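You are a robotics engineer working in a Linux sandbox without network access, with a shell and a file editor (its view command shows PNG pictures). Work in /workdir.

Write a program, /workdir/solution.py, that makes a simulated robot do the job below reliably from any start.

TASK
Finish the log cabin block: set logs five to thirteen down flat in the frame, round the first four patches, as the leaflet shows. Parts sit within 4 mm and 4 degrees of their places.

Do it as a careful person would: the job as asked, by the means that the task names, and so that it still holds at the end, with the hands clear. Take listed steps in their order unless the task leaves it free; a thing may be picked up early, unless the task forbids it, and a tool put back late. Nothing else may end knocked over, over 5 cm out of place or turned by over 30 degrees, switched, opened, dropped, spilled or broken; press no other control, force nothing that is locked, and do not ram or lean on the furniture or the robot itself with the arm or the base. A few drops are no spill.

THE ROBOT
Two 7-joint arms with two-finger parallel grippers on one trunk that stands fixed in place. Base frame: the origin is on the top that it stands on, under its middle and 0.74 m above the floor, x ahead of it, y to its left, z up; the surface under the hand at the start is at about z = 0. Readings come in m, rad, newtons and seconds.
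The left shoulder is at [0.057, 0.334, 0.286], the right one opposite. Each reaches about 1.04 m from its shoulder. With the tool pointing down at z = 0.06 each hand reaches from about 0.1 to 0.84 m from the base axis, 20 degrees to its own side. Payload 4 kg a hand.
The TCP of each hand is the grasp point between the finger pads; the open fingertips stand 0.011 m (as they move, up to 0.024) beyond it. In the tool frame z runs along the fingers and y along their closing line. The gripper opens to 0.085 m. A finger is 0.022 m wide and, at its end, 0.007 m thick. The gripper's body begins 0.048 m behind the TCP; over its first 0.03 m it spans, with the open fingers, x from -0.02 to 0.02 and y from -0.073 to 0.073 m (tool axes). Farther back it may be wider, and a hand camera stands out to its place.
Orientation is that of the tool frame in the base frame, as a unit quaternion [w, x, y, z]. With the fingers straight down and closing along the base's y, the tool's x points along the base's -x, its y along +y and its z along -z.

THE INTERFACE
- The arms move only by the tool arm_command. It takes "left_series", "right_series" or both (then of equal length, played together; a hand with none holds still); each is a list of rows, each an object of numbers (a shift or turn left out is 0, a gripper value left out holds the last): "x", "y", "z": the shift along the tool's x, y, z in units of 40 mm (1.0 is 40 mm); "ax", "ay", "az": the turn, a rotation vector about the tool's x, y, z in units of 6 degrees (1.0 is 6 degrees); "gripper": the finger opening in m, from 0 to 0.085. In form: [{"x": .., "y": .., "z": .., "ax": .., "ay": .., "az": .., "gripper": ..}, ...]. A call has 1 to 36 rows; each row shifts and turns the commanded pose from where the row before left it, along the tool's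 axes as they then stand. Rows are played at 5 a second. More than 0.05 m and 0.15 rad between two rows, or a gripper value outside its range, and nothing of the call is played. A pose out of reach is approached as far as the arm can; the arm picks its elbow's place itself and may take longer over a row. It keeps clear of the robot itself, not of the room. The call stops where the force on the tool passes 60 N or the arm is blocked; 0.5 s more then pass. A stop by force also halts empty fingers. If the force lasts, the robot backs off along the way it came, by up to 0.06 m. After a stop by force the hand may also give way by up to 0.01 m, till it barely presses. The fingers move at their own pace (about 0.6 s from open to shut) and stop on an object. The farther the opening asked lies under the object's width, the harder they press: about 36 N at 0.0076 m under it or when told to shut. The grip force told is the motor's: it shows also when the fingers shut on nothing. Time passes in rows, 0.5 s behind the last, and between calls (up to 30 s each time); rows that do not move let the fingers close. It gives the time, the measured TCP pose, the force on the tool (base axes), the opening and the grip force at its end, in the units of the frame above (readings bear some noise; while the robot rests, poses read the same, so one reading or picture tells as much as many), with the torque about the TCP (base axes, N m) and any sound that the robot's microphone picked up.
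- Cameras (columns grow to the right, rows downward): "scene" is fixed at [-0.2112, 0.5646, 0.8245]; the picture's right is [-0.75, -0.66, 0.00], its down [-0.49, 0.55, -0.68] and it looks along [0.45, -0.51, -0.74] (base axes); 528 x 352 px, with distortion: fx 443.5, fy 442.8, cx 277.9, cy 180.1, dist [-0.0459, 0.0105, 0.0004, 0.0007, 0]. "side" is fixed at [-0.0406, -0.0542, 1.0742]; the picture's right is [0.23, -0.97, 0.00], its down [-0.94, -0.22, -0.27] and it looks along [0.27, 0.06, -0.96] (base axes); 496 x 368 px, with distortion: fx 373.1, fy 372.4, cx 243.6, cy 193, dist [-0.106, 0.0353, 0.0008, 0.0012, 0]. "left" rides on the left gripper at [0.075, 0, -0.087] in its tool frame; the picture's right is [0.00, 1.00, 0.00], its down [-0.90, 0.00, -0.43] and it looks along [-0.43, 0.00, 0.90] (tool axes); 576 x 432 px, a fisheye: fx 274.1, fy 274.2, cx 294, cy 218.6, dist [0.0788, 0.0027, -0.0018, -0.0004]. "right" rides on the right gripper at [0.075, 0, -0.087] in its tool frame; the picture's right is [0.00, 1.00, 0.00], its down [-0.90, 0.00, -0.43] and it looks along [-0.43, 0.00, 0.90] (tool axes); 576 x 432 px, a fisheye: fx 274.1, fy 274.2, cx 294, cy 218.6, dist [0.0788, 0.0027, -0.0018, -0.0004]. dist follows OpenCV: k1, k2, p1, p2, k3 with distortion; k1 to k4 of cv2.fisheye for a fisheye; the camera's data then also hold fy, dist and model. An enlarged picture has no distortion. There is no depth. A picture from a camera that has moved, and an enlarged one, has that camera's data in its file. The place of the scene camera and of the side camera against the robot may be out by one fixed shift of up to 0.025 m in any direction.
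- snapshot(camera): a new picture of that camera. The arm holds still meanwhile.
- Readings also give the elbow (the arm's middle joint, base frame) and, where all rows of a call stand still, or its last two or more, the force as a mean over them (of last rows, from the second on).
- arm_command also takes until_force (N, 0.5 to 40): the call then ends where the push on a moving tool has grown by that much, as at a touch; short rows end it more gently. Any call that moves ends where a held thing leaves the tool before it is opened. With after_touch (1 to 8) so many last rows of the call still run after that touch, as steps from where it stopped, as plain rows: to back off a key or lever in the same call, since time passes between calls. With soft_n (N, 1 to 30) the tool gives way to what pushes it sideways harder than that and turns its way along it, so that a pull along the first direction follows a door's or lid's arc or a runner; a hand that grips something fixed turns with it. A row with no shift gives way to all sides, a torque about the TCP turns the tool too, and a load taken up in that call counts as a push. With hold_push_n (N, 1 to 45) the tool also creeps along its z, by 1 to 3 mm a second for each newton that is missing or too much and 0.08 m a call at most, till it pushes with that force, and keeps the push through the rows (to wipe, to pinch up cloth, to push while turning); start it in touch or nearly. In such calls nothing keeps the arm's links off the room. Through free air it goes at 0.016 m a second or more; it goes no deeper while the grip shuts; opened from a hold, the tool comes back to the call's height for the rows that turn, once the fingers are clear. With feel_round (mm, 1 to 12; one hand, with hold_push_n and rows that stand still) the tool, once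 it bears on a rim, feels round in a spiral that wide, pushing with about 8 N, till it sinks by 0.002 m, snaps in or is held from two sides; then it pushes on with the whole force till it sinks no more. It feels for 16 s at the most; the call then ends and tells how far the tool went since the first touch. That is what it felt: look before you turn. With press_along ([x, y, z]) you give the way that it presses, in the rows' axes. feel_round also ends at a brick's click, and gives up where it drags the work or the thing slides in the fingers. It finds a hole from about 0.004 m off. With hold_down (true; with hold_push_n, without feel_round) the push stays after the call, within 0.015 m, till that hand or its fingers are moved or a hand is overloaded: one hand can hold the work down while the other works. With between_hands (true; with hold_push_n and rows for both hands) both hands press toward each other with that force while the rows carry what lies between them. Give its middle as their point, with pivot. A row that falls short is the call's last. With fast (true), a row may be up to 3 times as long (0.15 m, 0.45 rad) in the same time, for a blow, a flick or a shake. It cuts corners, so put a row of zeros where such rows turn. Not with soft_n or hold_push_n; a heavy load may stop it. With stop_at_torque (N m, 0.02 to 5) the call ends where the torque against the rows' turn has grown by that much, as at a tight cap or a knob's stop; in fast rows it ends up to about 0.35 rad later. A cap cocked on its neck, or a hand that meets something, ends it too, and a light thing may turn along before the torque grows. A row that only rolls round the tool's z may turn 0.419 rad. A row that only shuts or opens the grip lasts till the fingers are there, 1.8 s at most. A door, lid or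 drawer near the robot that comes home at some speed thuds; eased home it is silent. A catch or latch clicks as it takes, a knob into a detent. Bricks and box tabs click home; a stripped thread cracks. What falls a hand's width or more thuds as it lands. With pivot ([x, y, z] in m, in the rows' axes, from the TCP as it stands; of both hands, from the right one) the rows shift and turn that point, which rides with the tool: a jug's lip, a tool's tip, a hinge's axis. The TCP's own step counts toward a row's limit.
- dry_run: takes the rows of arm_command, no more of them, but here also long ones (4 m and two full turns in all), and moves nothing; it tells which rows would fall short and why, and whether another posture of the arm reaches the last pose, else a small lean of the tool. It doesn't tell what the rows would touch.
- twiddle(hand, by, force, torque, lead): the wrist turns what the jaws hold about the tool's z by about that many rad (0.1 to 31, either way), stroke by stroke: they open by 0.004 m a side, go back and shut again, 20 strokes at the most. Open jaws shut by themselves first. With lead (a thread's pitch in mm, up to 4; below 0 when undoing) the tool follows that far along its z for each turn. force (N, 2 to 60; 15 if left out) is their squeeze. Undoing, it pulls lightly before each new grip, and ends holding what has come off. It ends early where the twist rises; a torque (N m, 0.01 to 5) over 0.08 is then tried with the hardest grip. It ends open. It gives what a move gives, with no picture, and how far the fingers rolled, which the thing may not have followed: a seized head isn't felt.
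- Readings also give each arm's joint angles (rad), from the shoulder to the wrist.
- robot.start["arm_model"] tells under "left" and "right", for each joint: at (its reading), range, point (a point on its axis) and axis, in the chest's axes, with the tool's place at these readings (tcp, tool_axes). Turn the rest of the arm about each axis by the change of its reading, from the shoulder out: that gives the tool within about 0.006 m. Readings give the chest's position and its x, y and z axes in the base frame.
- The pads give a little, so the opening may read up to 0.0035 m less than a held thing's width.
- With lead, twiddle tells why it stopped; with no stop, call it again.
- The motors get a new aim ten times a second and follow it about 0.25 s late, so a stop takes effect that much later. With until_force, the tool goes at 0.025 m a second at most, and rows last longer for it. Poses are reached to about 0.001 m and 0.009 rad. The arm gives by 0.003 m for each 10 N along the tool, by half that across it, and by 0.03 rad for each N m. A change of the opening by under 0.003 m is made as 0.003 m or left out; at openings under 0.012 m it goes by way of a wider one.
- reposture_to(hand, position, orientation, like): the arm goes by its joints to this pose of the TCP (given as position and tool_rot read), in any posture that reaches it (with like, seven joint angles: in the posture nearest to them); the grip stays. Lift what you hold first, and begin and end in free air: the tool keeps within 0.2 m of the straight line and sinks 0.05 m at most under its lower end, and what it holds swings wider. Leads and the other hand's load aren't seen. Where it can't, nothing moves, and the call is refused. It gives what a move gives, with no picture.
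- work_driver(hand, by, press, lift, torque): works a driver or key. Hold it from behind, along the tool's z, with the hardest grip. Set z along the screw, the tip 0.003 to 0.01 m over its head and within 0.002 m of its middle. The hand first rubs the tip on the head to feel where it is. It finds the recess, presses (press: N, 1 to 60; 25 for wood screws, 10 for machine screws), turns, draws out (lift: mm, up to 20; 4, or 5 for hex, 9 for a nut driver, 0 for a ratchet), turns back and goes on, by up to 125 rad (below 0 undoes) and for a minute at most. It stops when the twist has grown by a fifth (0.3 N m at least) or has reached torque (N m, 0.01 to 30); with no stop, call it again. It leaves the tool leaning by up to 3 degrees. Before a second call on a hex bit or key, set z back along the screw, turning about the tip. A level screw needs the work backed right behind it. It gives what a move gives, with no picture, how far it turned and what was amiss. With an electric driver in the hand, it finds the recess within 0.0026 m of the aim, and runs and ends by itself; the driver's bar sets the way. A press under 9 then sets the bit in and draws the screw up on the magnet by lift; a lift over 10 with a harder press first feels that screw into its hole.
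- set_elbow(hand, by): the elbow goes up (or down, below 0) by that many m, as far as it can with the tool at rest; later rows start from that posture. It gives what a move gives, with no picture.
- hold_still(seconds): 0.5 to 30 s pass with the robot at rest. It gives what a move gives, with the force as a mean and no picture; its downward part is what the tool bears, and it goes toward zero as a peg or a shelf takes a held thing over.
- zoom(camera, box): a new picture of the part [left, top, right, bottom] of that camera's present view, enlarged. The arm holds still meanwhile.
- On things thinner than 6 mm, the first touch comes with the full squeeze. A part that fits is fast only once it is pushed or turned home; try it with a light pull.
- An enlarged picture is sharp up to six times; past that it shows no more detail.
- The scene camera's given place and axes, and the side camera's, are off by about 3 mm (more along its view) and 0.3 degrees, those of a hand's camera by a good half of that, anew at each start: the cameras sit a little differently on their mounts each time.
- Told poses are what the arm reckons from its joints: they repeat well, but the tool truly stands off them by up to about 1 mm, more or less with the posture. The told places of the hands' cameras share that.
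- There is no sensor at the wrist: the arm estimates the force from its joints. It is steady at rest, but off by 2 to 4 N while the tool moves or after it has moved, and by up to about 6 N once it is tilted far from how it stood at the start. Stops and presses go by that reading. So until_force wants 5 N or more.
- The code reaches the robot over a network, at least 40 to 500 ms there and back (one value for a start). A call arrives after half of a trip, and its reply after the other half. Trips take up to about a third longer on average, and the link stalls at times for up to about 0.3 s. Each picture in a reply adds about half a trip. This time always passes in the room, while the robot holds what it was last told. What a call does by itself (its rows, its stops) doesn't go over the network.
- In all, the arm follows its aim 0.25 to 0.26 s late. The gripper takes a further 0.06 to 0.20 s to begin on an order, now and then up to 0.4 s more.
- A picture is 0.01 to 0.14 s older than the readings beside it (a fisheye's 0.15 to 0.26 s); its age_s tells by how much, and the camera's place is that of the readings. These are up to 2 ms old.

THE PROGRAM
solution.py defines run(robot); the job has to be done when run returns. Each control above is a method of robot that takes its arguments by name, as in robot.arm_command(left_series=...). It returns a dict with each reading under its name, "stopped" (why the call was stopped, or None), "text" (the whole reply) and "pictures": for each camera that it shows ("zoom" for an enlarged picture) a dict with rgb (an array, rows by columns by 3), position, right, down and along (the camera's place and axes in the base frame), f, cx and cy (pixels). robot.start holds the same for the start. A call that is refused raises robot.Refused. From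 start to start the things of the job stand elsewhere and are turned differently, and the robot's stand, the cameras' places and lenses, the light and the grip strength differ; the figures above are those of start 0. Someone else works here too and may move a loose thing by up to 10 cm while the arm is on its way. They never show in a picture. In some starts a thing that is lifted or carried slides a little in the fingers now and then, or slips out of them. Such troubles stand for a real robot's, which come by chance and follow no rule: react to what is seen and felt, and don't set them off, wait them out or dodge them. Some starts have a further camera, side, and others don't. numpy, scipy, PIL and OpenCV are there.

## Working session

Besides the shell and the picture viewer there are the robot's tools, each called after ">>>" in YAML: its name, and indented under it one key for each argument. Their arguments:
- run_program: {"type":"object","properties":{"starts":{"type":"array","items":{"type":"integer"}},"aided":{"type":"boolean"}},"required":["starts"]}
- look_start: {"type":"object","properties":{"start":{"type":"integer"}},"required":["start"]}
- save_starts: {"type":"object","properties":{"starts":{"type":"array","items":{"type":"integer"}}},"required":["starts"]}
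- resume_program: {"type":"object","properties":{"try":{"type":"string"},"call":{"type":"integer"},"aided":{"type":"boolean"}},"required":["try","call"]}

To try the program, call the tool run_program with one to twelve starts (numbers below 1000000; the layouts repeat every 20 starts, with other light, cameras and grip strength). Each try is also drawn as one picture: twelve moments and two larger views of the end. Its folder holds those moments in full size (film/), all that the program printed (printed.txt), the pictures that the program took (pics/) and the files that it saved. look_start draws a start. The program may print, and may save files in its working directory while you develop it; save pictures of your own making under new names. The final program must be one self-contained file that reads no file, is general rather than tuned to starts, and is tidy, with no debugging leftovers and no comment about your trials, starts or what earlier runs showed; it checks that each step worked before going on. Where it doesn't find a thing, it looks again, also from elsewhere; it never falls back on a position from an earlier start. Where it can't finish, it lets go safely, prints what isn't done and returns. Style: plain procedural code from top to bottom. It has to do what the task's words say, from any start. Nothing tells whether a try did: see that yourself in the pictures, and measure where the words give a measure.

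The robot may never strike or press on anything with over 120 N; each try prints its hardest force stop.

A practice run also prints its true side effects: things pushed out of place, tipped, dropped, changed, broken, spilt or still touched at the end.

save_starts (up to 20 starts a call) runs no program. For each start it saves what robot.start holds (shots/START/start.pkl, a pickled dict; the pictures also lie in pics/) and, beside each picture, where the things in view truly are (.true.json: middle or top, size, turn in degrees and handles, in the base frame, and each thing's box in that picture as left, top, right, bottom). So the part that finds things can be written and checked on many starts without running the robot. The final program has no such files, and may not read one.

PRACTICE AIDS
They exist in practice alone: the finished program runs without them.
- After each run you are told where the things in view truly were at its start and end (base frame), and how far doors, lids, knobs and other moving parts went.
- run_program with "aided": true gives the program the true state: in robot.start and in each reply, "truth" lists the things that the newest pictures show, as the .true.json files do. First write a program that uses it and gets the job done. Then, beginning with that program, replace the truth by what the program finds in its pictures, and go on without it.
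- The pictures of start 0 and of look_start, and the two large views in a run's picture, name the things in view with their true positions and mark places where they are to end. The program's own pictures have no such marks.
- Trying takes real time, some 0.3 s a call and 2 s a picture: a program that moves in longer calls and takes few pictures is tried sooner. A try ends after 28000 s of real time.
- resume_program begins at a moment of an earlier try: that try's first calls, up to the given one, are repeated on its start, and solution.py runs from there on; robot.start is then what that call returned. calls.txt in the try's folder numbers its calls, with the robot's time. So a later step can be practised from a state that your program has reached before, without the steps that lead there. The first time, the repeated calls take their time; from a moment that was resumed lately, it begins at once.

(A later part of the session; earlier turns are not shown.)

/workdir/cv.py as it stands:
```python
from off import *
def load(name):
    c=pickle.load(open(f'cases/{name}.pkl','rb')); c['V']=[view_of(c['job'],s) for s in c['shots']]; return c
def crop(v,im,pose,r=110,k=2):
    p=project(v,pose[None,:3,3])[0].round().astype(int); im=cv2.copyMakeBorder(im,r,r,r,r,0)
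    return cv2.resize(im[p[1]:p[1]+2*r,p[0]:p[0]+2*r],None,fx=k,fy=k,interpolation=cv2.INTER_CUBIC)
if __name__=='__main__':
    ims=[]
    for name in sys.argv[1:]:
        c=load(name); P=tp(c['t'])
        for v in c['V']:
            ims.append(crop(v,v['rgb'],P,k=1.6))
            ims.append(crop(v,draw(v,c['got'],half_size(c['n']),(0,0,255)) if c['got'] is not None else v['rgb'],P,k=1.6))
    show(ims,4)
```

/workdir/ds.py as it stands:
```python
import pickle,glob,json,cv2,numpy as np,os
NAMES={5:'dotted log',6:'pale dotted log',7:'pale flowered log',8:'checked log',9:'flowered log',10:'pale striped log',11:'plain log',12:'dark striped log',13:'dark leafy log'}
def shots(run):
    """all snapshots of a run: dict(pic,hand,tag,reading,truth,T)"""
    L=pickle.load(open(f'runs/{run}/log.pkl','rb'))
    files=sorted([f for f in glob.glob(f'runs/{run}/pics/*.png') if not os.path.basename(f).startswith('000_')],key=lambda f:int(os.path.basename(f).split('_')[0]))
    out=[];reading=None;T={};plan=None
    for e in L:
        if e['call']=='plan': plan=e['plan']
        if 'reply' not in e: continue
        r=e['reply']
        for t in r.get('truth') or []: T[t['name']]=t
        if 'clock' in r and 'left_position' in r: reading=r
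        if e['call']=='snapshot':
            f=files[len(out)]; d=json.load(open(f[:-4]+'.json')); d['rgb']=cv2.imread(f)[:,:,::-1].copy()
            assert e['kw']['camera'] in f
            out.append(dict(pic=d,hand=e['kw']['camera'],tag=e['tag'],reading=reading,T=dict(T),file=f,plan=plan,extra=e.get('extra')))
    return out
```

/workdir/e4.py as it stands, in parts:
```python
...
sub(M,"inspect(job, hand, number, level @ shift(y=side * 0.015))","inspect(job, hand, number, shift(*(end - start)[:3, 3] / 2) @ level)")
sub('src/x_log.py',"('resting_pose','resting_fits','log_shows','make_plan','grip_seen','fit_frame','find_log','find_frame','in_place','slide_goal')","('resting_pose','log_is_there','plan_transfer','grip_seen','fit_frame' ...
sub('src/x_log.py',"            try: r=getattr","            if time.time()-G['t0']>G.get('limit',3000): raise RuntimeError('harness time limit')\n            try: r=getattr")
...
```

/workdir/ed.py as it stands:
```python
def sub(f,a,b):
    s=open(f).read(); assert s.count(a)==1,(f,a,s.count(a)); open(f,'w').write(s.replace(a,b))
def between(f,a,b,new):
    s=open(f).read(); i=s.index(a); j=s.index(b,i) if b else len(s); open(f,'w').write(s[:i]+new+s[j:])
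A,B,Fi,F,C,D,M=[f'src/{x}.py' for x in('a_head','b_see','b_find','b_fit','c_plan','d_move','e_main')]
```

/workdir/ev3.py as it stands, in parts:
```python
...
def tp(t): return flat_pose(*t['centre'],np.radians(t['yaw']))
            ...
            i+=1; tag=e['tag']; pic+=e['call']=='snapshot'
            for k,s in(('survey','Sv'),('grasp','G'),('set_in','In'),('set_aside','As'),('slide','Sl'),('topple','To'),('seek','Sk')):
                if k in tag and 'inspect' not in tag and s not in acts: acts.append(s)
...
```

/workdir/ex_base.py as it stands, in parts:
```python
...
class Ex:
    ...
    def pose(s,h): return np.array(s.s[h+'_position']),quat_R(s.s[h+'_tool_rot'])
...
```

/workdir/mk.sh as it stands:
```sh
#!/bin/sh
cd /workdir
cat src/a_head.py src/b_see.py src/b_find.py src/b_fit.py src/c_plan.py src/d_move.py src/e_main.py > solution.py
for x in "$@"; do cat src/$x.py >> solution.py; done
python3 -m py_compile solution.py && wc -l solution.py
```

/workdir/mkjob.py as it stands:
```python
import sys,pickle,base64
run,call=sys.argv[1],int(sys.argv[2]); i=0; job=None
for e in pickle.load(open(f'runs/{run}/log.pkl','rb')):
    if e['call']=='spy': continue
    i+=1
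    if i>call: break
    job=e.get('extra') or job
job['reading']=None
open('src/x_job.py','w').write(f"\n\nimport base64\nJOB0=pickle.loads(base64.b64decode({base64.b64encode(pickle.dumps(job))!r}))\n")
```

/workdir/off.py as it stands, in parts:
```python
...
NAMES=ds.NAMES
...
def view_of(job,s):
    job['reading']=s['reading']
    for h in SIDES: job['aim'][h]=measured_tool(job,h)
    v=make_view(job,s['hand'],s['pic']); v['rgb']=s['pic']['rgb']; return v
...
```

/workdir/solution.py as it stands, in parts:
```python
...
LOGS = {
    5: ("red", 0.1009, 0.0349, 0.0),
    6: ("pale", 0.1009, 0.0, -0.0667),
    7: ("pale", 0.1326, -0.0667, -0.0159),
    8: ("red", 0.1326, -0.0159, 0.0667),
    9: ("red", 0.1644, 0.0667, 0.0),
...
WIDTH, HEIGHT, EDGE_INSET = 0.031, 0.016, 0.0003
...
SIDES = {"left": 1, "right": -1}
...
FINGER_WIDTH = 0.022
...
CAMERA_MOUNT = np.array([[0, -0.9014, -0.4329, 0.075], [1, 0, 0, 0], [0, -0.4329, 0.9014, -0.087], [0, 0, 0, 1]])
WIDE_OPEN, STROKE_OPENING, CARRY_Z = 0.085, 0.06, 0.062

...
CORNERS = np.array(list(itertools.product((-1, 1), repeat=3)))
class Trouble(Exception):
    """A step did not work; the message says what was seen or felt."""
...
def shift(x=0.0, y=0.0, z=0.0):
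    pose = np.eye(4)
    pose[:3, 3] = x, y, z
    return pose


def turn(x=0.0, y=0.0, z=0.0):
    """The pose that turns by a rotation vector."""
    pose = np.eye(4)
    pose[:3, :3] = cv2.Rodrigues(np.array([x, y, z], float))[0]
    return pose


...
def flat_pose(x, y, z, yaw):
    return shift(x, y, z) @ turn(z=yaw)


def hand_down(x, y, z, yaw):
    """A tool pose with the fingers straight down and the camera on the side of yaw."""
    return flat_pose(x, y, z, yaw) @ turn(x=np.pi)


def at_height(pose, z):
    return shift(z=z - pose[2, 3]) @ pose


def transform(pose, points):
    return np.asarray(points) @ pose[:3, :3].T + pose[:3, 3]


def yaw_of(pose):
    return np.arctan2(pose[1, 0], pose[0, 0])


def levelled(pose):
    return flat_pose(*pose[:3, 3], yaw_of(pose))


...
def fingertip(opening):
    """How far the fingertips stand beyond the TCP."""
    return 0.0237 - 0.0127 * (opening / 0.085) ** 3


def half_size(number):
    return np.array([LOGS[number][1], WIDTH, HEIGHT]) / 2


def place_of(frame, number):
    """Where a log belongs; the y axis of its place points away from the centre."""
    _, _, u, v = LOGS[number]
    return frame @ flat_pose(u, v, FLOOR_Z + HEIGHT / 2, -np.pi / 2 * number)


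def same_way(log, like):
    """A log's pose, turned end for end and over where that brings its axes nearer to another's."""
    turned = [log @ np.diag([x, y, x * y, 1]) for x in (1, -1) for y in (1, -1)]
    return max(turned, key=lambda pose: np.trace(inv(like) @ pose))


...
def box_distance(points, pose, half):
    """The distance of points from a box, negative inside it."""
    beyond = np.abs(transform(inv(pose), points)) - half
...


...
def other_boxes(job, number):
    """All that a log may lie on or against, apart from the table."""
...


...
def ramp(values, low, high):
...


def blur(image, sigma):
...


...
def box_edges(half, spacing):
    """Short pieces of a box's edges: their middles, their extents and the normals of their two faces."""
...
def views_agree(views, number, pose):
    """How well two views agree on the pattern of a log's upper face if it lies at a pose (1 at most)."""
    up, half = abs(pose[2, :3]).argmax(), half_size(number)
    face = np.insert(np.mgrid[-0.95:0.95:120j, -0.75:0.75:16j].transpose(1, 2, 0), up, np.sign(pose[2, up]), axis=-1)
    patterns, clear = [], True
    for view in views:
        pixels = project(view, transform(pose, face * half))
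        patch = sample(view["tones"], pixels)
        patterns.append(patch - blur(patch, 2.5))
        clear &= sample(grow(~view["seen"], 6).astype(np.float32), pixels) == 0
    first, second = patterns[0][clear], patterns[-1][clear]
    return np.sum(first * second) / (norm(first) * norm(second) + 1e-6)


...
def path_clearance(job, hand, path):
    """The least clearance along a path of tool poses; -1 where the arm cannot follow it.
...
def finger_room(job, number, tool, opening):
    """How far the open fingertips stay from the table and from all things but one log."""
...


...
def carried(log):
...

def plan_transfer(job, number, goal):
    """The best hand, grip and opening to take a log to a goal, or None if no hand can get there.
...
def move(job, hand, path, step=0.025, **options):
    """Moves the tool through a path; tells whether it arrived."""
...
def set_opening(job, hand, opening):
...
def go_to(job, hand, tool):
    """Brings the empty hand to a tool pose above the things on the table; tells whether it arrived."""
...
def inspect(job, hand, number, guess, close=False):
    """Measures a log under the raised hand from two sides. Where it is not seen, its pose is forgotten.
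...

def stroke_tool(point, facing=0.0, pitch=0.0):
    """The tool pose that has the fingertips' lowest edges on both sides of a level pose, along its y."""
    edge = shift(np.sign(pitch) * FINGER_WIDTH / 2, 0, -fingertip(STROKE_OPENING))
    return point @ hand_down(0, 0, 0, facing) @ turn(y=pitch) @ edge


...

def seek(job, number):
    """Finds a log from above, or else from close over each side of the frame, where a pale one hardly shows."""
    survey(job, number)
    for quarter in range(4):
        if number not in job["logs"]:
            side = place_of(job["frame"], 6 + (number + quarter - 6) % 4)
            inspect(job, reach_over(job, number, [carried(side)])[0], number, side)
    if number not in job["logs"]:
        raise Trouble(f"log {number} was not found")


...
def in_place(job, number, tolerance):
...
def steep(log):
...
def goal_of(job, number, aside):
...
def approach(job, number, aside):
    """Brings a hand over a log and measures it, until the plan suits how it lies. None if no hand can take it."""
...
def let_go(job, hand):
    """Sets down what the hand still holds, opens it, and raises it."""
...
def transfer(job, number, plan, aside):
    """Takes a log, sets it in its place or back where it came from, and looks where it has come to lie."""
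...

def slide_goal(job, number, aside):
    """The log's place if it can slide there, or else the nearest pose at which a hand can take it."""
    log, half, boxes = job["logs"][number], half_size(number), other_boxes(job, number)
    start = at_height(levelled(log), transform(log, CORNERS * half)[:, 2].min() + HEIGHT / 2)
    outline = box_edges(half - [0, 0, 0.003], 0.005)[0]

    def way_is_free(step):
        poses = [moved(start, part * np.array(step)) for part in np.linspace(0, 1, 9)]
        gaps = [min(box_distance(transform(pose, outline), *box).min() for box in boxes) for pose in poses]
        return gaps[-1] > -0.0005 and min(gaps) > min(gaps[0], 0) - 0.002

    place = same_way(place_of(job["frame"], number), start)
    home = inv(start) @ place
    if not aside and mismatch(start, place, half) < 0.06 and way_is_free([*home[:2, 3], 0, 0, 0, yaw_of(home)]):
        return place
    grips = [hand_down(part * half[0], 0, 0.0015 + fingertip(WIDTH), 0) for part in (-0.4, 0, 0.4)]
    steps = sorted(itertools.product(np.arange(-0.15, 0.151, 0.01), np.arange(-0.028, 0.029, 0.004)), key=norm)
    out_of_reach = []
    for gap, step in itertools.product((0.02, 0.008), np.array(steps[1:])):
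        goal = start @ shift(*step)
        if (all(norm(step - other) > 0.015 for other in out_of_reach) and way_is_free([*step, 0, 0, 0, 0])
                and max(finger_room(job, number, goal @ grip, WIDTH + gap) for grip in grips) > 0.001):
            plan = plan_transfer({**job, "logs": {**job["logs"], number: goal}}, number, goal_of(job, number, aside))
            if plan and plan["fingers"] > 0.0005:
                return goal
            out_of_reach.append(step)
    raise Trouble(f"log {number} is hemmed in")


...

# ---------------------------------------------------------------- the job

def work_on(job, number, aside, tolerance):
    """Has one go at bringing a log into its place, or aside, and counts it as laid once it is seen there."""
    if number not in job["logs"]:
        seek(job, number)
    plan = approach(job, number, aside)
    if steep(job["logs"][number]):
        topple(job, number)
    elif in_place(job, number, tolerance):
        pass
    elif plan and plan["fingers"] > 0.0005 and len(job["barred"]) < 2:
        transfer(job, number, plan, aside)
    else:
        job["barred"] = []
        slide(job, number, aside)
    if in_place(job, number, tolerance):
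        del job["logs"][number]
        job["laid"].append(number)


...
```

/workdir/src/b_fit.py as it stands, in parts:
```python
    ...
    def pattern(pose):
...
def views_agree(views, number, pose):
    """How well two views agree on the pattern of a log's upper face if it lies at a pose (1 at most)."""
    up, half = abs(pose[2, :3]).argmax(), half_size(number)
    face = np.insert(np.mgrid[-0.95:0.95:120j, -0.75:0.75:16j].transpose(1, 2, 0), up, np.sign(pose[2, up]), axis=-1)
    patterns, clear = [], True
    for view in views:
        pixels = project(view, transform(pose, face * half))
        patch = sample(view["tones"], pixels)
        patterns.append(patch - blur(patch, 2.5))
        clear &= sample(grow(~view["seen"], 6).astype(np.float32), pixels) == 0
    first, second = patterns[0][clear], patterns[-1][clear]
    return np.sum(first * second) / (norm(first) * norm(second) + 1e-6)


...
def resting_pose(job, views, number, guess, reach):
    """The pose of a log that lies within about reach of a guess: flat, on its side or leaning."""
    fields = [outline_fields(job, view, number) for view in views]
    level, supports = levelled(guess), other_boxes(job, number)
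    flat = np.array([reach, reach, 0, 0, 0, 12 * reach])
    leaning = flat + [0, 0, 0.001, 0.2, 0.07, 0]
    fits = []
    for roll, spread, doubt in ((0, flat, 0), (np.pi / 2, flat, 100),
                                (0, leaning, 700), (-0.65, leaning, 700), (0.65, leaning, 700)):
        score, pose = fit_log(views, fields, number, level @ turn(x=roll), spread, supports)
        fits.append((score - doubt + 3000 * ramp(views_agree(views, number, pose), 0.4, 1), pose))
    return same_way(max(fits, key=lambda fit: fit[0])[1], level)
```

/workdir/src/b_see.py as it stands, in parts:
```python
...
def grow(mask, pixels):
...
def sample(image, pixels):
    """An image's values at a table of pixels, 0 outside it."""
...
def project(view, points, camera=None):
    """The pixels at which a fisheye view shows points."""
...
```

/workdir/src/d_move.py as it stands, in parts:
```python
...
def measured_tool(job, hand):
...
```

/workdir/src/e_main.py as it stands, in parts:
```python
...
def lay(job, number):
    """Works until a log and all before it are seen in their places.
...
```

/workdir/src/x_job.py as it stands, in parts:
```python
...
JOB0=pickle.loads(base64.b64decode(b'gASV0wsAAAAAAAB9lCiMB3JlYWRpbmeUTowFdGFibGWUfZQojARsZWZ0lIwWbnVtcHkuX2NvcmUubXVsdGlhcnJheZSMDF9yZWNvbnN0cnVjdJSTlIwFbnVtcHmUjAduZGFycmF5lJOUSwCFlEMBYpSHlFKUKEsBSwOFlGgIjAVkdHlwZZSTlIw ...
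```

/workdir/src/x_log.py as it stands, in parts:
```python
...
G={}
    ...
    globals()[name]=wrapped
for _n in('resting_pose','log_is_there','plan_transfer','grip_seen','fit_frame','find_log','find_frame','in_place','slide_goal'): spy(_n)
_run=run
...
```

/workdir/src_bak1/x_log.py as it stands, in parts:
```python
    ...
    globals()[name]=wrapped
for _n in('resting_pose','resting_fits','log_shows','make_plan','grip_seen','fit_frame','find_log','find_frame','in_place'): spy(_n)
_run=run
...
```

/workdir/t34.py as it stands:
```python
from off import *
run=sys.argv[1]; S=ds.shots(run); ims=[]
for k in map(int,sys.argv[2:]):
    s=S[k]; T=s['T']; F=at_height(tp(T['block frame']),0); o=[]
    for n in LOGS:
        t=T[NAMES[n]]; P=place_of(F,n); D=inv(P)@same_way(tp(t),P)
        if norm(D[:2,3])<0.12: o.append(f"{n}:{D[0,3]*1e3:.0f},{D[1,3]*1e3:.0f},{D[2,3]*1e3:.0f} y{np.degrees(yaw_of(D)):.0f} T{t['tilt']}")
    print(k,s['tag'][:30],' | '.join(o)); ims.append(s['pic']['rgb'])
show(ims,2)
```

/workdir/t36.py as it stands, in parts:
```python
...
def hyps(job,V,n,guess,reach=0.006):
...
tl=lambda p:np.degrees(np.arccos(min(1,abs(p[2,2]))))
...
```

View /workdir/v/a.png

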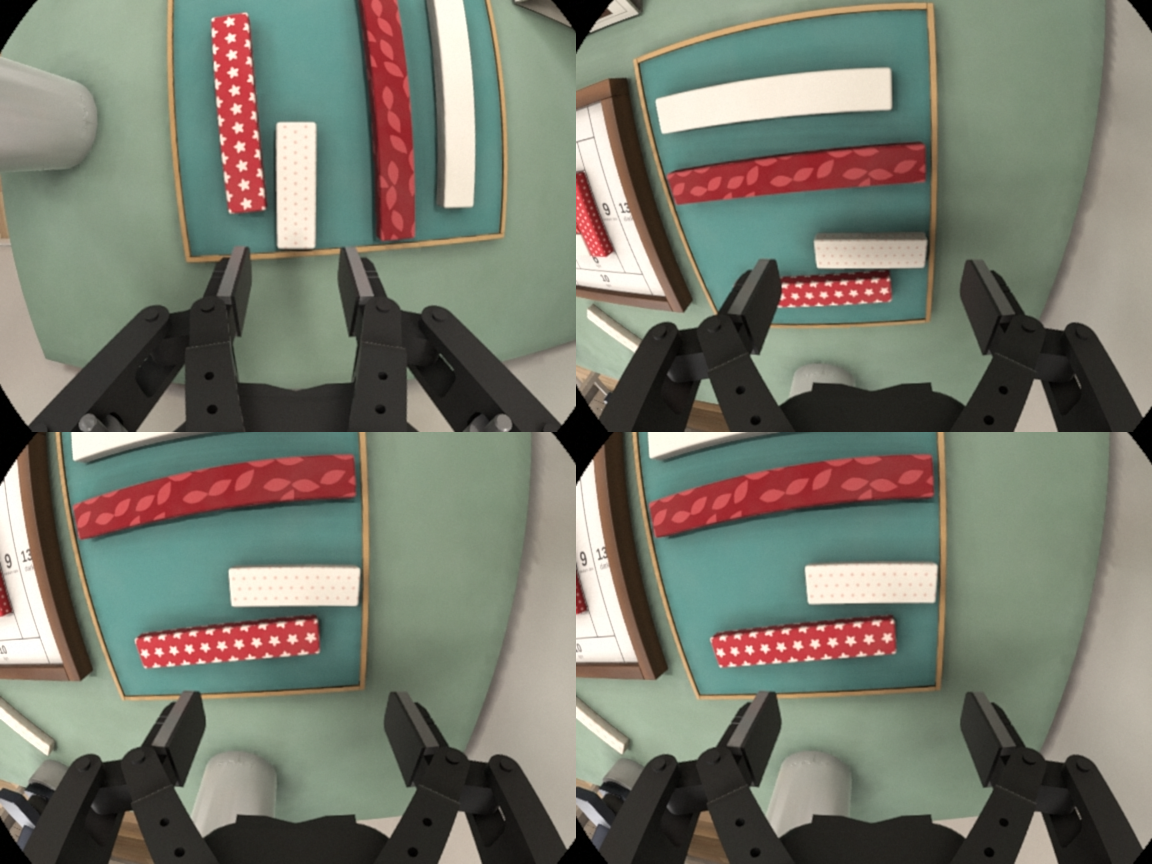

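```bash
cd /workdir && cat > e6.py <<'E'
from ed import *
sub(A,"WIDE_OPEN, STROKE_OPENING, CARRY_Z = 0.085, 0.06, 0.062","WIDE_OPEN, SPREAD, SHUT, CARRY_Z = 0.085, 0.06, 0.0, 0.062")
sub(F,'''        patterns.append(patch - blur(patch, 2.5))
''','''        patch -= blur(patch, 2.5)
        patterns.append(patch - cv2.blur(patch, (1, 31)))
''')
between(M,"def stroke_tool","def seek",'''def stroke_tool(point, opening, facing=0.0, pitch=0.0):
    """The tool pose that has the fingertips on both sides of a level pose, along its y, and just as low."""
    above = hand_down(0, 0, FINGER_WIDTH / 2 * abs(np.sin(pitch)), facing)
    return point @ above @ turn(y=pitch) @ shift(z=-fingertip(opening))


def reach_over(job, number, opening, strokes):
    """Brings a hand over the start of the first stroke that one can make; gives the hand and the tool's path.

    A stroke is a list of level poses for the fingertips.
    """
    for stroke in strokes:
        choices = []
        for hand, facing, degrees in itertools.product(SIDES, (0, np.pi), range(-30, 41, 10)):
            path = [stroke_tool(point, opening, facing, np.radians(degrees)) for point in stroke]
            room = path_clearance(job, hand, [shift(z=0.09) @ path[0], *path, shift(z=0.09) @ path[-1]])
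            if room > 0.002:
                at_hand = job["aim"][hand][2, 3] < 0.3
                choices.append((0.0004 * abs(degrees) - min(room, 0.02) - 0.001 * at_hand, hand, path))
        for _, hand, path in sorted(choices, key=lambda choice: choice[0])[:2]:
            if go_to(job, hand, shift(z=0.09) @ path[0]):
                set_opening(job, hand, opening)
                return hand, path
    raise Trouble(f"no hand can get at log {number}")


''')
sub(M,"reach_over(job, number, [carried(side)])","reach_over(job, number, WIDE_OPEN, [[carried(side)]])")
between(M,"def slide_goal","# ---------------------------------------------------------------- the job",'''def way_is_free(job, number, goal):
    """Whether a log can slide from where it lies to a goal, seen from above."""
    log, half, boxes = job["logs"][number], half_size(number), other_boxes(job, number)
    start = at_height(levelled(log), transform(log, CORNERS * half)[:, 2].min() + HEIGHT / 2)
    way, outline = inv(start) @ same_way(goal, start), box_edges(half - [0, 0, 0.002], 0.005)[0]
    poses = [start @ flat_pose(*part * way[:2, 3], 0, part * yaw_of(way)) for part in np.linspace(0, 1, 9)]
    gaps = [min(box_distance(transform(pose, outline), *box).min() for box in boxes) for pose in poses]
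    return gaps[-1] > -0.0005 and min(gaps) > min(gaps[0], 0) - 0.002


def slide_home(job, number):
    """Slides a log over the frame's floor to its place, under the fingertips, and looks where it lies then."""
    log = job["logs"][number]
    place = same_way(place_of(job["frame"], number), log)
    top = transform(log, CORNERS * [SPREAD / 2, WIDTH / 2, HEIGHT / 2])[:, 2].max()
    way = (place - log)[:2, 3]
    overshoot = shift(*0.0018 * way / max(norm(way), 0.002))
    stroke = [at_height(levelled(pose), top) @ turn(z=np.pi / 2) for pose in (log, overshoot @ place)]
    hand, (start, end) = reach_over(job, number, SPREAD, [stroke])
    move(job, hand, [shift(z=0.005) @ start], step=0.015, until_force=12)
    move(job, hand, [shift(z=-0.012) @ start], step=0.002, until_force=5)
    if job["reading"]["stopped"]:
        end = at_height(end, job["aim"][hand][2, 3])
        move(job, hand, [job["aim"][hand], end, end, end], step=0.002, hold_push_n=7, press_along=list(-end[2, :3]))
    let_go(job, hand)
    inspect(job, hand, number, place)


def push(job, number, opening, strokes):
    """Pushes a log with the first stroke that clears other things, and looks where it lies then."""
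    level, clear = levelled(job["logs"][number]), []
    for stroke in strokes:
        raised = [[shift(z=z) @ point for point in stroke] for z in np.arange(0, 0.0111, 0.001)]
        clear += [points for points in raised
                  if min(finger_room(job, number, stroke_tool(point, opening), opening) for point in points) > 0.001][:1]
    hand, path = reach_over(job, number, opening, clear)
    move(job, hand, [shift(z=0.02) @ path[0]], step=0.015, until_force=12)
    move(job, hand, path, step=0.004, until_force=10)
    guess = shift(*0.7 * (job["aim"][hand] - path[0])[:2, 3]) @ level
    let_go(job, hand)
    inspect(job, hand, number, guess)


def push_free(job, number, aside):
    """Pushes a log by one end, sideways or along, to where a hand can take it."""
    log, half, choices = job["logs"][number], half_size(number)[0], []
    ways = (0.015, 0.028), (0.015, -0.028), (0.03, 0), (0.06, 0), (0.1, 0), (0.14, 0)
    for (along, across), facing in itertools.product(ways, (0, np.pi)):
        start = levelled(log @ turn(z=facing))
        goal = start @ flat_pose(along, across / 2, 0, -across / (2 * half))
        if way_is_free(job, number, goal):
            plan = plan_transfer({**job, "logs": {**job["logs"], number: goal}}, number, goal_of(job, number, aside))
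            end = levelled(log @ turn(z=facing) @ shift(-half, 0, 0.004 - HEIGHT / 2))
            stroke = [end @ shift(-0.021), end @ shift(-0.009), end @ shift(along - 0.009, across)]
            choices.append((plan is None or plan["fingers"] < 0.001, stroke))
    push(job, number, SHUT, [stroke for _, stroke in sorted(choices, key=lambda choice: choice[0])])


def topple(job, number):
    """Pushes a steep log off what it leans on, or one on its side over toward more room."""
    log, half, boxes = job["logs"][number], half_size(number), other_boxes(job, number)
    level = levelled(log)
    corners = transform(inv(level) @ log, CORNERS * half)

    def room_toward(side):
        beside = transform(level, [[x, side * y, 0] for x in np.linspace(-half[0], half[0], 9) for y in (0.02, 0.035)])
        return np.min([box_distance(beside, *box) for box in boxes], axis=0).clip(0, HEIGHT).sum()

    if log[2, 2] > 0.45:
        sides, z = [np.sign(level[:3, 1] @ log[:3, 2])], corners[:, 2].min() + HEIGHT + 0.001
    else:
        sides, z = sorted((-1, 1), key=room_toward, reverse=True), 0.008
    first = SPREAD / 2 - corners[:, 1].max() - 0.005
    push(job, number, SPREAD, [[level @ shift(0, side * y, z) for y in (first, first + 0.028)] for side in sides])


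''')
between(M,"    plan = approach(job, number, aside)\n    if steep","    if in_place(job, number, tolerance):\n        del",'''    plan, place = approach(job, number, aside), place_of(job["frame"], number)
    if steep(job["logs"][number]):
        topple(job, number)
    elif in_place(job, number, tolerance):
        pass
    elif plan and plan["fingers"] > 0.0005 and len(job["barred"]) < 2:
        transfer(job, number, plan, aside)
    else:
        job["barred"] = []
        if not aside and in_place(job, number, 0.06) and way_is_free(job, number, place):
            slide_home(job, number)
        else:
            push_free(job, number, aside)
''')
sub('src/x_log.py',",'in_place','slide_goal')",",'in_place')")
sub('ev3.py',"('topple','To')","('topple','To'),('push_free','Pu')")
E
python3 e6.py && ./mk.sh && grep -n STROKE solution.py; cat > t37.py <<'E'
from t36 import *
import glob,os
part=int(sys.argv[1]); out=[]
names=[os.path.basename(f)[:-4] for f in sorted(glob.glob('cases/*.pkl'))]
for name in names[part::2]:
    c=pickle.load(open(f'cases/{name}.pkl','rb')); job,n=c['job'],c['n']; P=tp(c['t']); T=min(c['t']['tilt'],180-c['t']['tilt'])
    if len(c['shots'])<2 or not(T or LOGS[n][0]=='pale' and abs((inv(job['frame'])@P)[:2,3]).max()<0.15): continue
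    if name.startswith('014_54') and 107<int(name[-3:])<165 and int(name[-3:])%10!=1: continue
    V=[view_of(job,s) for s in c['shots']]; H=hyps(job,V,n,P)
    out.append(dict(name=name,n=n,T=T,H=H,P=P))
pickle.dump(out,open(f'res{part}.pkl','wb'))
E
export OMP_NUM_THREADS=1 OPENBLAS_NUM_THREADS=1; time (python3 t37.py 0 > o1 2>&1 & python3 t37.py 1 > o2 2>&1; wait); cat o1 o2
cat > t38.py <<'E'
from t36 import *
R=sorted(sum((pickle.load(open(f'res{i}.pkl','rb')) for i in(0,1)),[]),key=lambda r:r['name']); np.set_printoptions(precision=1)
W,LO,DB=eval(sys.argv[1]) if len(sys.argv)>1 else (3000,.4,700); bad=0
for r in R:
    s=np.array([h[0] for h in r['H']]); a=np.array([h[1] for h in r['H']]); t=np.array([tl(h[2]) for h in r['H']])
    k=(s+W*ramp(a,LO,1)-[0,100,DB,DB,DB]).argmax(); wrong=abs(t[k]-r['T'])>(8 if r['T'] else 2); bad+=wrong
    if wrong: print(r['name'],r['n'],'T',r['T'],'got',round(t[k]),t.round().astype(int),(s-s[0]).round().astype(int),(a*100).astype(int))
print(len(R),bad)
E
python3 t38.py
```

```text
1378 solution.py
013_53_097 11 T 20 got 28 [ 0 90 12 13 28] [    0 -2068  1688  1673  -222] [10  0  3  4 89]
014_54_095 10 T 34 got 14 [ 0 90 14 14 38] [   0   35 1539 1515  103] [28  0 16 16 56]
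014_54_103 10 T 41 got 27 [ 0 90  3 14 27] [   0  320 1241 1015  634] [ 10 -26  27  25  66]
014_54_105 10 T 38 got 30 [ 0 90  3  5 30] [   0  552 1317 1163 1029] [-1  0 24 24 79]
015_58_108 11 T 0 got 30 [ 0 90  2 30  2] [    0 -3123    67  -366   -53] [ 6 13  7 66  6]
015_61_127 11 T 0 got 32 [ 0 90  0 32  2] [    0 -3388    -1 -1108  -257] [13 55 13 96 22]
122 6
real	2m47.545s
user	5m9.575s
sys	0m0.773s
```

```bash
cd /workdir && cat > t39.py <<'E'
from t36 import *
R=sorted(sum((pickle.load(open(f'res{i}.pkl','rb')) for i in(0,1)),[]),key=lambda r:r['name'])
def agree(views,number,pose):
    up, half = abs(pose[2, :3]).argmax(), half_size(number)
    face = np.insert(np.mgrid[-0.95:0.95:120j, -0.75:0.75:16j].transpose(1, 2, 0), up, np.sign(pose[2, up]), axis=-1); out=[]
    for line in(0,1):
        pats=[]; clear=True
        for view in views:
            pixels = project(view, transform(pose, face * half)); patch = sample(view["tones"], pixels); patch-=blur(patch,2.5)
            pats.append(patch-line*cv2.blur(patch,(1,31))); clear &= sample(grow(~view["seen"], 6).astype(np.float32), pixels) == 0
        a,b=(p[clear] for p in pats)
        out.append(np.median([np.sum(x*y)/(norm(x)*norm(y)+1e-6) for x,y in zip(np.array_split(a,5),np.array_split(b,5))]))
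    return out
for r in R:
    c=load(r['name']); r['A']=np.array([agree(c['V'],r['n'],h[2]) for h in r['H']])
pickle.dump(R,open('resA.pkl','wb'))
E
python3 t39.py; cat > t40.py <<'E'
from t36 import *
R=pickle.load(open('resA.pkl','rb')); np.set_printoptions(precision=1)
for line,W,LO,DB in itertools.product((0,1),(3000,),(.2,.4),(500,700)):
  bad=[]
  for r in R:
    s=np.array([h[0] for h in r['H']]); a=r['A'][:,line]; t=np.array([tl(h[2]) for h in r['H']])
    k=(s+W*ramp(a,LO,1)-[0,100,DB,DB,DB]).argmax(); wrong=abs(t[k]-r['T'])>(8 if r['T'] else 2)
    if wrong: bad.append(f"{r['name']}:{r['n']}:T{r['T']}>{t[k]:.0f}")
  print(line,W,LO,DB,*bad)
for r in R:
    if r['name'] in('015_58_108','015_61_127','015_61_049','013_53_097','014_54_095'): print(r['name'],(r['A'].T*100).astype(int).tolist())
E
python3 t40.py
```

```text
0 3000 0.2 500 013_53_103:11:T0>12 014_54_095:10:T34>14 014_54_103:10:T41>27 014_54_105:10:T38>30 015_58_108:11:T0>30
0 3000 0.2 700 013_53_103:11:T0>12 014_54_095:10:T34>14 014_54_103:10:T41>27 014_54_105:10:T38>30 015_58_108:11:T0>30
0 3000 0.4 500 013_53_103:11:T0>12 014_54_095:10:T34>14 014_54_103:10:T41>27 014_54_105:10:T38>30 014_54_175:10:T0>5
0 3000 0.4 700 013_53_103:11:T0>12 014_54_095:10:T34>14 014_54_103:10:T41>27 014_54_105:10:T38>30
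1 3000 0.2 500 014_54_095:10:T34>14 014_54_103:10:T41>27 014_54_105:10:T38>30
1 3000 0.2 700 014_54_095:10:T34>14 014_54_103:10:T41>27 014_54_105:10:T38>30
1 3000 0.4 500 014_54_095:10:T34>14 014_54_103:10:T41>27 014_54_105:10:T38>30 014_54_175:10:T0>5
1 3000 0.4 700 014_54_095:10:T34>14 014_54_103:10:T41>27 014_54_105:10:T38>30
013_53_097 [[-19, 0, 22, 22, 20], [2, 0, 3, 0, -1]]
014_54_095 [[20, -15, 15, 15, 55], [30, -15, 20, 20, 56]]
015_58_108 [[-1, 3, -1, 53, -1], [4, 4, 5, 6, 4]]
015_61_049 [[17, -7, 17, 17, 2], [18, -3, 18, 18, 6]]
015_61_127 [[4, 18, 4, 14, 12], [12, 17, 12, 12, 13]]
```

```bash
cd /workdir && python3 - <<'E'
from ed import *
sub(F,'''    first, second = patterns[0][clear], patterns[-1][clear]
    return np.sum(first * second) / (norm(first) * norm(second) + 1e-6)
''','''    first, second = (np.array_split(pattern[clear], 5) for pattern in (patterns[0], patterns[-1]))
    return np.median([np.sum(a * b) / (norm(a) * norm(b) + 1e-6) for a, b in zip(first, second)])
''')
sub(F,"pose), 0.4, 1), pose))","pose), 0.3, 1), pose))")
E
cat > src/x_res.py <<'E'


def _run(robot):
    job=JOB0; job['robot']=robot; job['reading']=robot.start; job['aim']={h:measured_tool(job,h) for h in SIDES}; job.setdefault('homes',{}); job['logs']={}
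    try:
        for n in [k for k in LOGS if k not in job['laid']][:COUNT]: lay(job,n)
    except Trouble as t: print('END',t)
COUNT=1; G['limit']=900
E
python3 mkjob.py 015_start61 136 && ./mk.sh x_log x_job x_res; LIM=3 python3 ev3.py 013_start42 2>&1 | head; grep -n "left the tool" -r runs/013_start42/calls.txt | head -3; sed -n '95,125p' runs/013_start42/calls.txt | cut -c1-100
```

```text
1427 solution.py
013_start42
95 226.2 s arm_command
96 227.2 s hold_still
97 227.3 s snapshot
98 228.8 s arm_command
99 229.9 s hold_still
100 229.9 s snapshot
101 234.9 s arm_command
102 236.0 s arm_command
103 237.2 s arm_command
104 238.3 s hold_still
105 238.3 s snapshot
106 240.9 s arm_command
107 242.0 s arm_command
108 243.4 s arm_command
109 244.6 s arm_command
110 246.1 s arm_command
111 247.1 s arm_command
112 248.2 s hold_still
113 248.2 s snapshot
114 249.7 s arm_command
115 250.8 s hold_still
116 250.8 s snapshot
117 258.3 s arm_command
118 261.5 s reposture_to
119 262.2 s arm_command
120 263.3 s hold_still
121 263.4 s snapshot
122 264.6 s hold_still
123 264.7 s snapshot
124 281.9 s reposture_to
125 283.5 s arm_command
```

>>> resume_program:
  try: "015_start61"
  call: 136
  aided: true

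```text
start 61: the program ran to its end; ended at 376 s after 54 calls; force stops 0; side effects: none; picture: runs/016_start61/film.png
truly, at the start (base frame, m): block frame middle [0.351, -0.049, 0.017], turned -90.0 degrees; pale flowered log middle [0.13, 0.019, 0.008], turned -131.0 degrees; dark striped log middle [0.256, 0.294, 0.016], turned -91.0 degrees; dotted log middle [0.339, 0.227, 0.016], turned 86.0 degrees; pale striped log middle [0.411, 0.274, 0.016], turned -92.0 degrees; checked log middle [0.473, 0.266, 0.016], turned -89.0 degrees; flowered log middle [0.253, -0.343, 0.016], turned -86.0 degrees; pale dotted log middle [0.314, -0.332, 0.016], turned -89.0 degrees; dark leafy log middle [0.377, -0.338, 0.016], turned -87.0 degrees; plain log middle [0.438, -0.327, 0.016], turned -90.0 degrees; teal log tray middle [0.346, -0.335, 0.006], turned -88.0 degrees; log cabin leaflet middle [0.634, -0.003, 0.133], turned -90.0 degrees; blue log tray middle [0.349, 0.27, 0.006], turned -90.0 degrees
truly, at the end (base frame, m): block frame middle [0.351, -0.049, 0.017], turned -90.0 degrees; pale flowered log middle [0.13, 0.019, 0.008], turned -131.0 degrees; dark striped log middle [0.256, 0.294, 0.016], turned -91.0 degrees; dotted log middle [0.351, -0.084, 0.026], turned 0.0 degrees; pale striped log middle [0.411, 0.274, 0.016], turned -92.0 degrees; checked log middle [0.473, 0.266, 0.016], turned -89.0 degrees; flowered log middle [0.253, -0.343, 0.016], turned -86.0 degrees; pale dotted log middle [0.284, -0.049, 0.026], turned -90.0 degrees; dark leafy log middle [0.377, -0.338, 0.016], turned -87.0 degrees; plain log middle [0.438, -0.327, 0.016], turned -90.0 degrees; teal log tray middle [0.346, -0.335, 0.006], turned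 -88.0 degrees; blue log tray middle [0.349, 0.27, 0.006], turned -90.0 degrees; log cabin leaflet middle [0.643, -0.002, 0.133], turned -93.0 degrees
real 123
```

```bash
cd /workdir && cat > t41.py <<'E'
"""when did the leaflet, trays or frame move?"""
from off import *
import glob
for run in sorted(sum((glob.glob(f'runs/{a}*') for a in sys.argv[1:]),[])):
    last={}; i=0; tag=''
    for e in pickle.load(open(run+'/log.pkl','rb')):
        if e['call']=='spy': continue
        i+=1
        for t in (e.get('reply') or {}).get('truth') or []:
            if t['name'] in NAMES.values(): continue
            p=np.r_[t['centre'][:2],t['yaw']/500]
            if t['name'] in last and norm(p-last[t['name']][0])>0.0035: print(run[5:],t['name'],last[t['name']][1],'->',i,e['tag'][:30],(p-last[t['name']][0])*[1e3,1e3,500]); last[t['name']]=p,i
            last[t['name']]=(last.get(t['name'],(p,))[0],i)
E
python3 t41.py 011 013 014 015 016; python3 ev3.py 016
```

```text
015_start58 log cabin leaflet 69 -> 70 5 line_up<transfer [ 3.  0. -1.]
015_start61 log cabin leaflet 68 -> 69 5 line_up<transfer [10.  1. -3.]
015_start61 log cabin leaflet 520 -> 521 10 line_up<transfer [11.  1.  3.]
016_start61
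  6 Sv+Sk+Pu>[24p4]-343,-16,-10 y2 | G+In>[54p10]0,0,0 y-0 
```

```bash
cd /workdir && python3 t33.py 016_start61 8 21 6; python3 t34.py 016_start61 3 4
```

```text
9 6 go_to<approach<_run 5 [-393.6  -11.4  106.8] F [-2.8 -0.8 -0.6] 0.0852 
10 6 approach<_run 1 [-393.7  -11.5  106.9] F [-2.7 -0.8 -0.7] 0.0428 
12    true [-357.   -13.7  -10. ] -1 0
   plan right grip [ 0.   -0.   18.58] pitch 0 0.043 0.003
   plan right grip [-12.01   0.    19.45] pitch 5 0.043 -0.0065
   plan right grip [34.01 -0.   20.14] pitch 10 0.037 0.0006
   plan right grip [12.01 -0.   19.45] pitch 5 0.037 0.002
   plan right grip [ 0.   -0.   18.58] pitch 0 0.043 0.003
   plan right grip [-10.    -0.    18.58] pitch 0 0.043 0.003
13 6 go_to<reach_over<push<push 4 [-429.2  -10.7   99.2] F [-1.3 -0.2 -0.6] 0.0428 
14 6 reach_over<push<push_free< 1 [-429.2  -10.8   99.5] F [-1.4 -0.4 -0.9] 0.0 
15 6 push<push_free<_run 5 [-429.2  -11.1   29.6] F [-1.8 -1.   1. ] 0.0 
16 6 push<push_free<_run 17 [-403.1  -39.9   10. ] F [-1.9 -0.8  0.6] 0.0 
17 6 let_go<push<push_free<_run 5 [-402.5  -39.9  119.4] F [-1.9 -1.4 -1.7] 0.0 
18 6 inspect<push<push_free<_ru 1 [-402.5  -40.   119.1] F [-2.2 -1.5 -1.5] 0.0852 
19 6 inspect<push<push_free<_ru 2 [-403.8  -85.3  119.4] F [-2.1  0.8 -0.4] 0.0852 
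21    true [-343.   -15.7  -10. ] 2 0Traceback (most recent call last):
  File "/workdir/t34.py", line 2, in <module>
    run=sys.argv[1]; S=ds.shots(run); ims=[]
                       ~~~~~~~~^^^^^
  File "/workdir/ds.py", line 16, in shots
    assert e['kw']['camera'] in f
           ^^^^^^^^^^^^^^^^^^^^^^
AssertionError
```

```bash
cd /workdir && ls && wc -l src/*.py && cat mk.sh
```

```text
__pycache__
cases
cases.py
cv.py
ds.py
e1.py
e2.py
e3.py
e4.py
e5.py
e6.py
ed.py
ev.py
ev2.py
ev3.py
ex_base.py
fcases.pkl
fcases.py
fin.py
geo.npy
geo.py
kin.py
lg.py
lg2.py
lg3.py
lib.py
mk.sh
mkjob.py
mont.py
o1
o2
off.py
pics
res0.pkl
res1.pkl
resA.pkl
rr.sh
runs
sc.sh
sc0.pkl
sc1.pkl
shots
solution.py
src
src_bak1
src_bak2
start0
t.py
t1.py
t10.py
t11.py
t12.py
t13.py
t14.py
t15.py
t16.py
t17.py
t18.py
t19.py
t2.py
t20.py
t21.py
t22.py
t23.py
t24.py
t25.py
t26.py
t27.py
t28.py
t29.py
t3.py
t30.py
t31.py
t32.py
t33.py
t34.py
t35.py
t36.py
t37.py
t38.py
t39.py
t4.py
t40.py
t41.py
t5.py
t6.py
t7.py
t8.py
t9.py
tab.py
tab.txt
v
  169 src/a_head.py
  101 src/b_find.py
  236 src/b_fit.py
  119 src/b_see.py
  198 src/c_plan.py
  102 src/d_move.py
  453 src/e_main.py
  117 src/x_aided1.py
   32 src/x_drop.py
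   24 src/x_exp.py
    4 src/x_job.py
   37 src/x_log.py
    8 src/x_res.py
 1600 total
#!/bin/sh
cd /workdir
cat src/a_head.py src/b_see.py src/b_find.py src/b_fit.py src/c_plan.py src/d_move.py src/e_main.py > solution.py
for x in "$@"; do cat src/$x.py >> solution.py; done
python3 -m py_compile solution.py && wc -l solution.py
```

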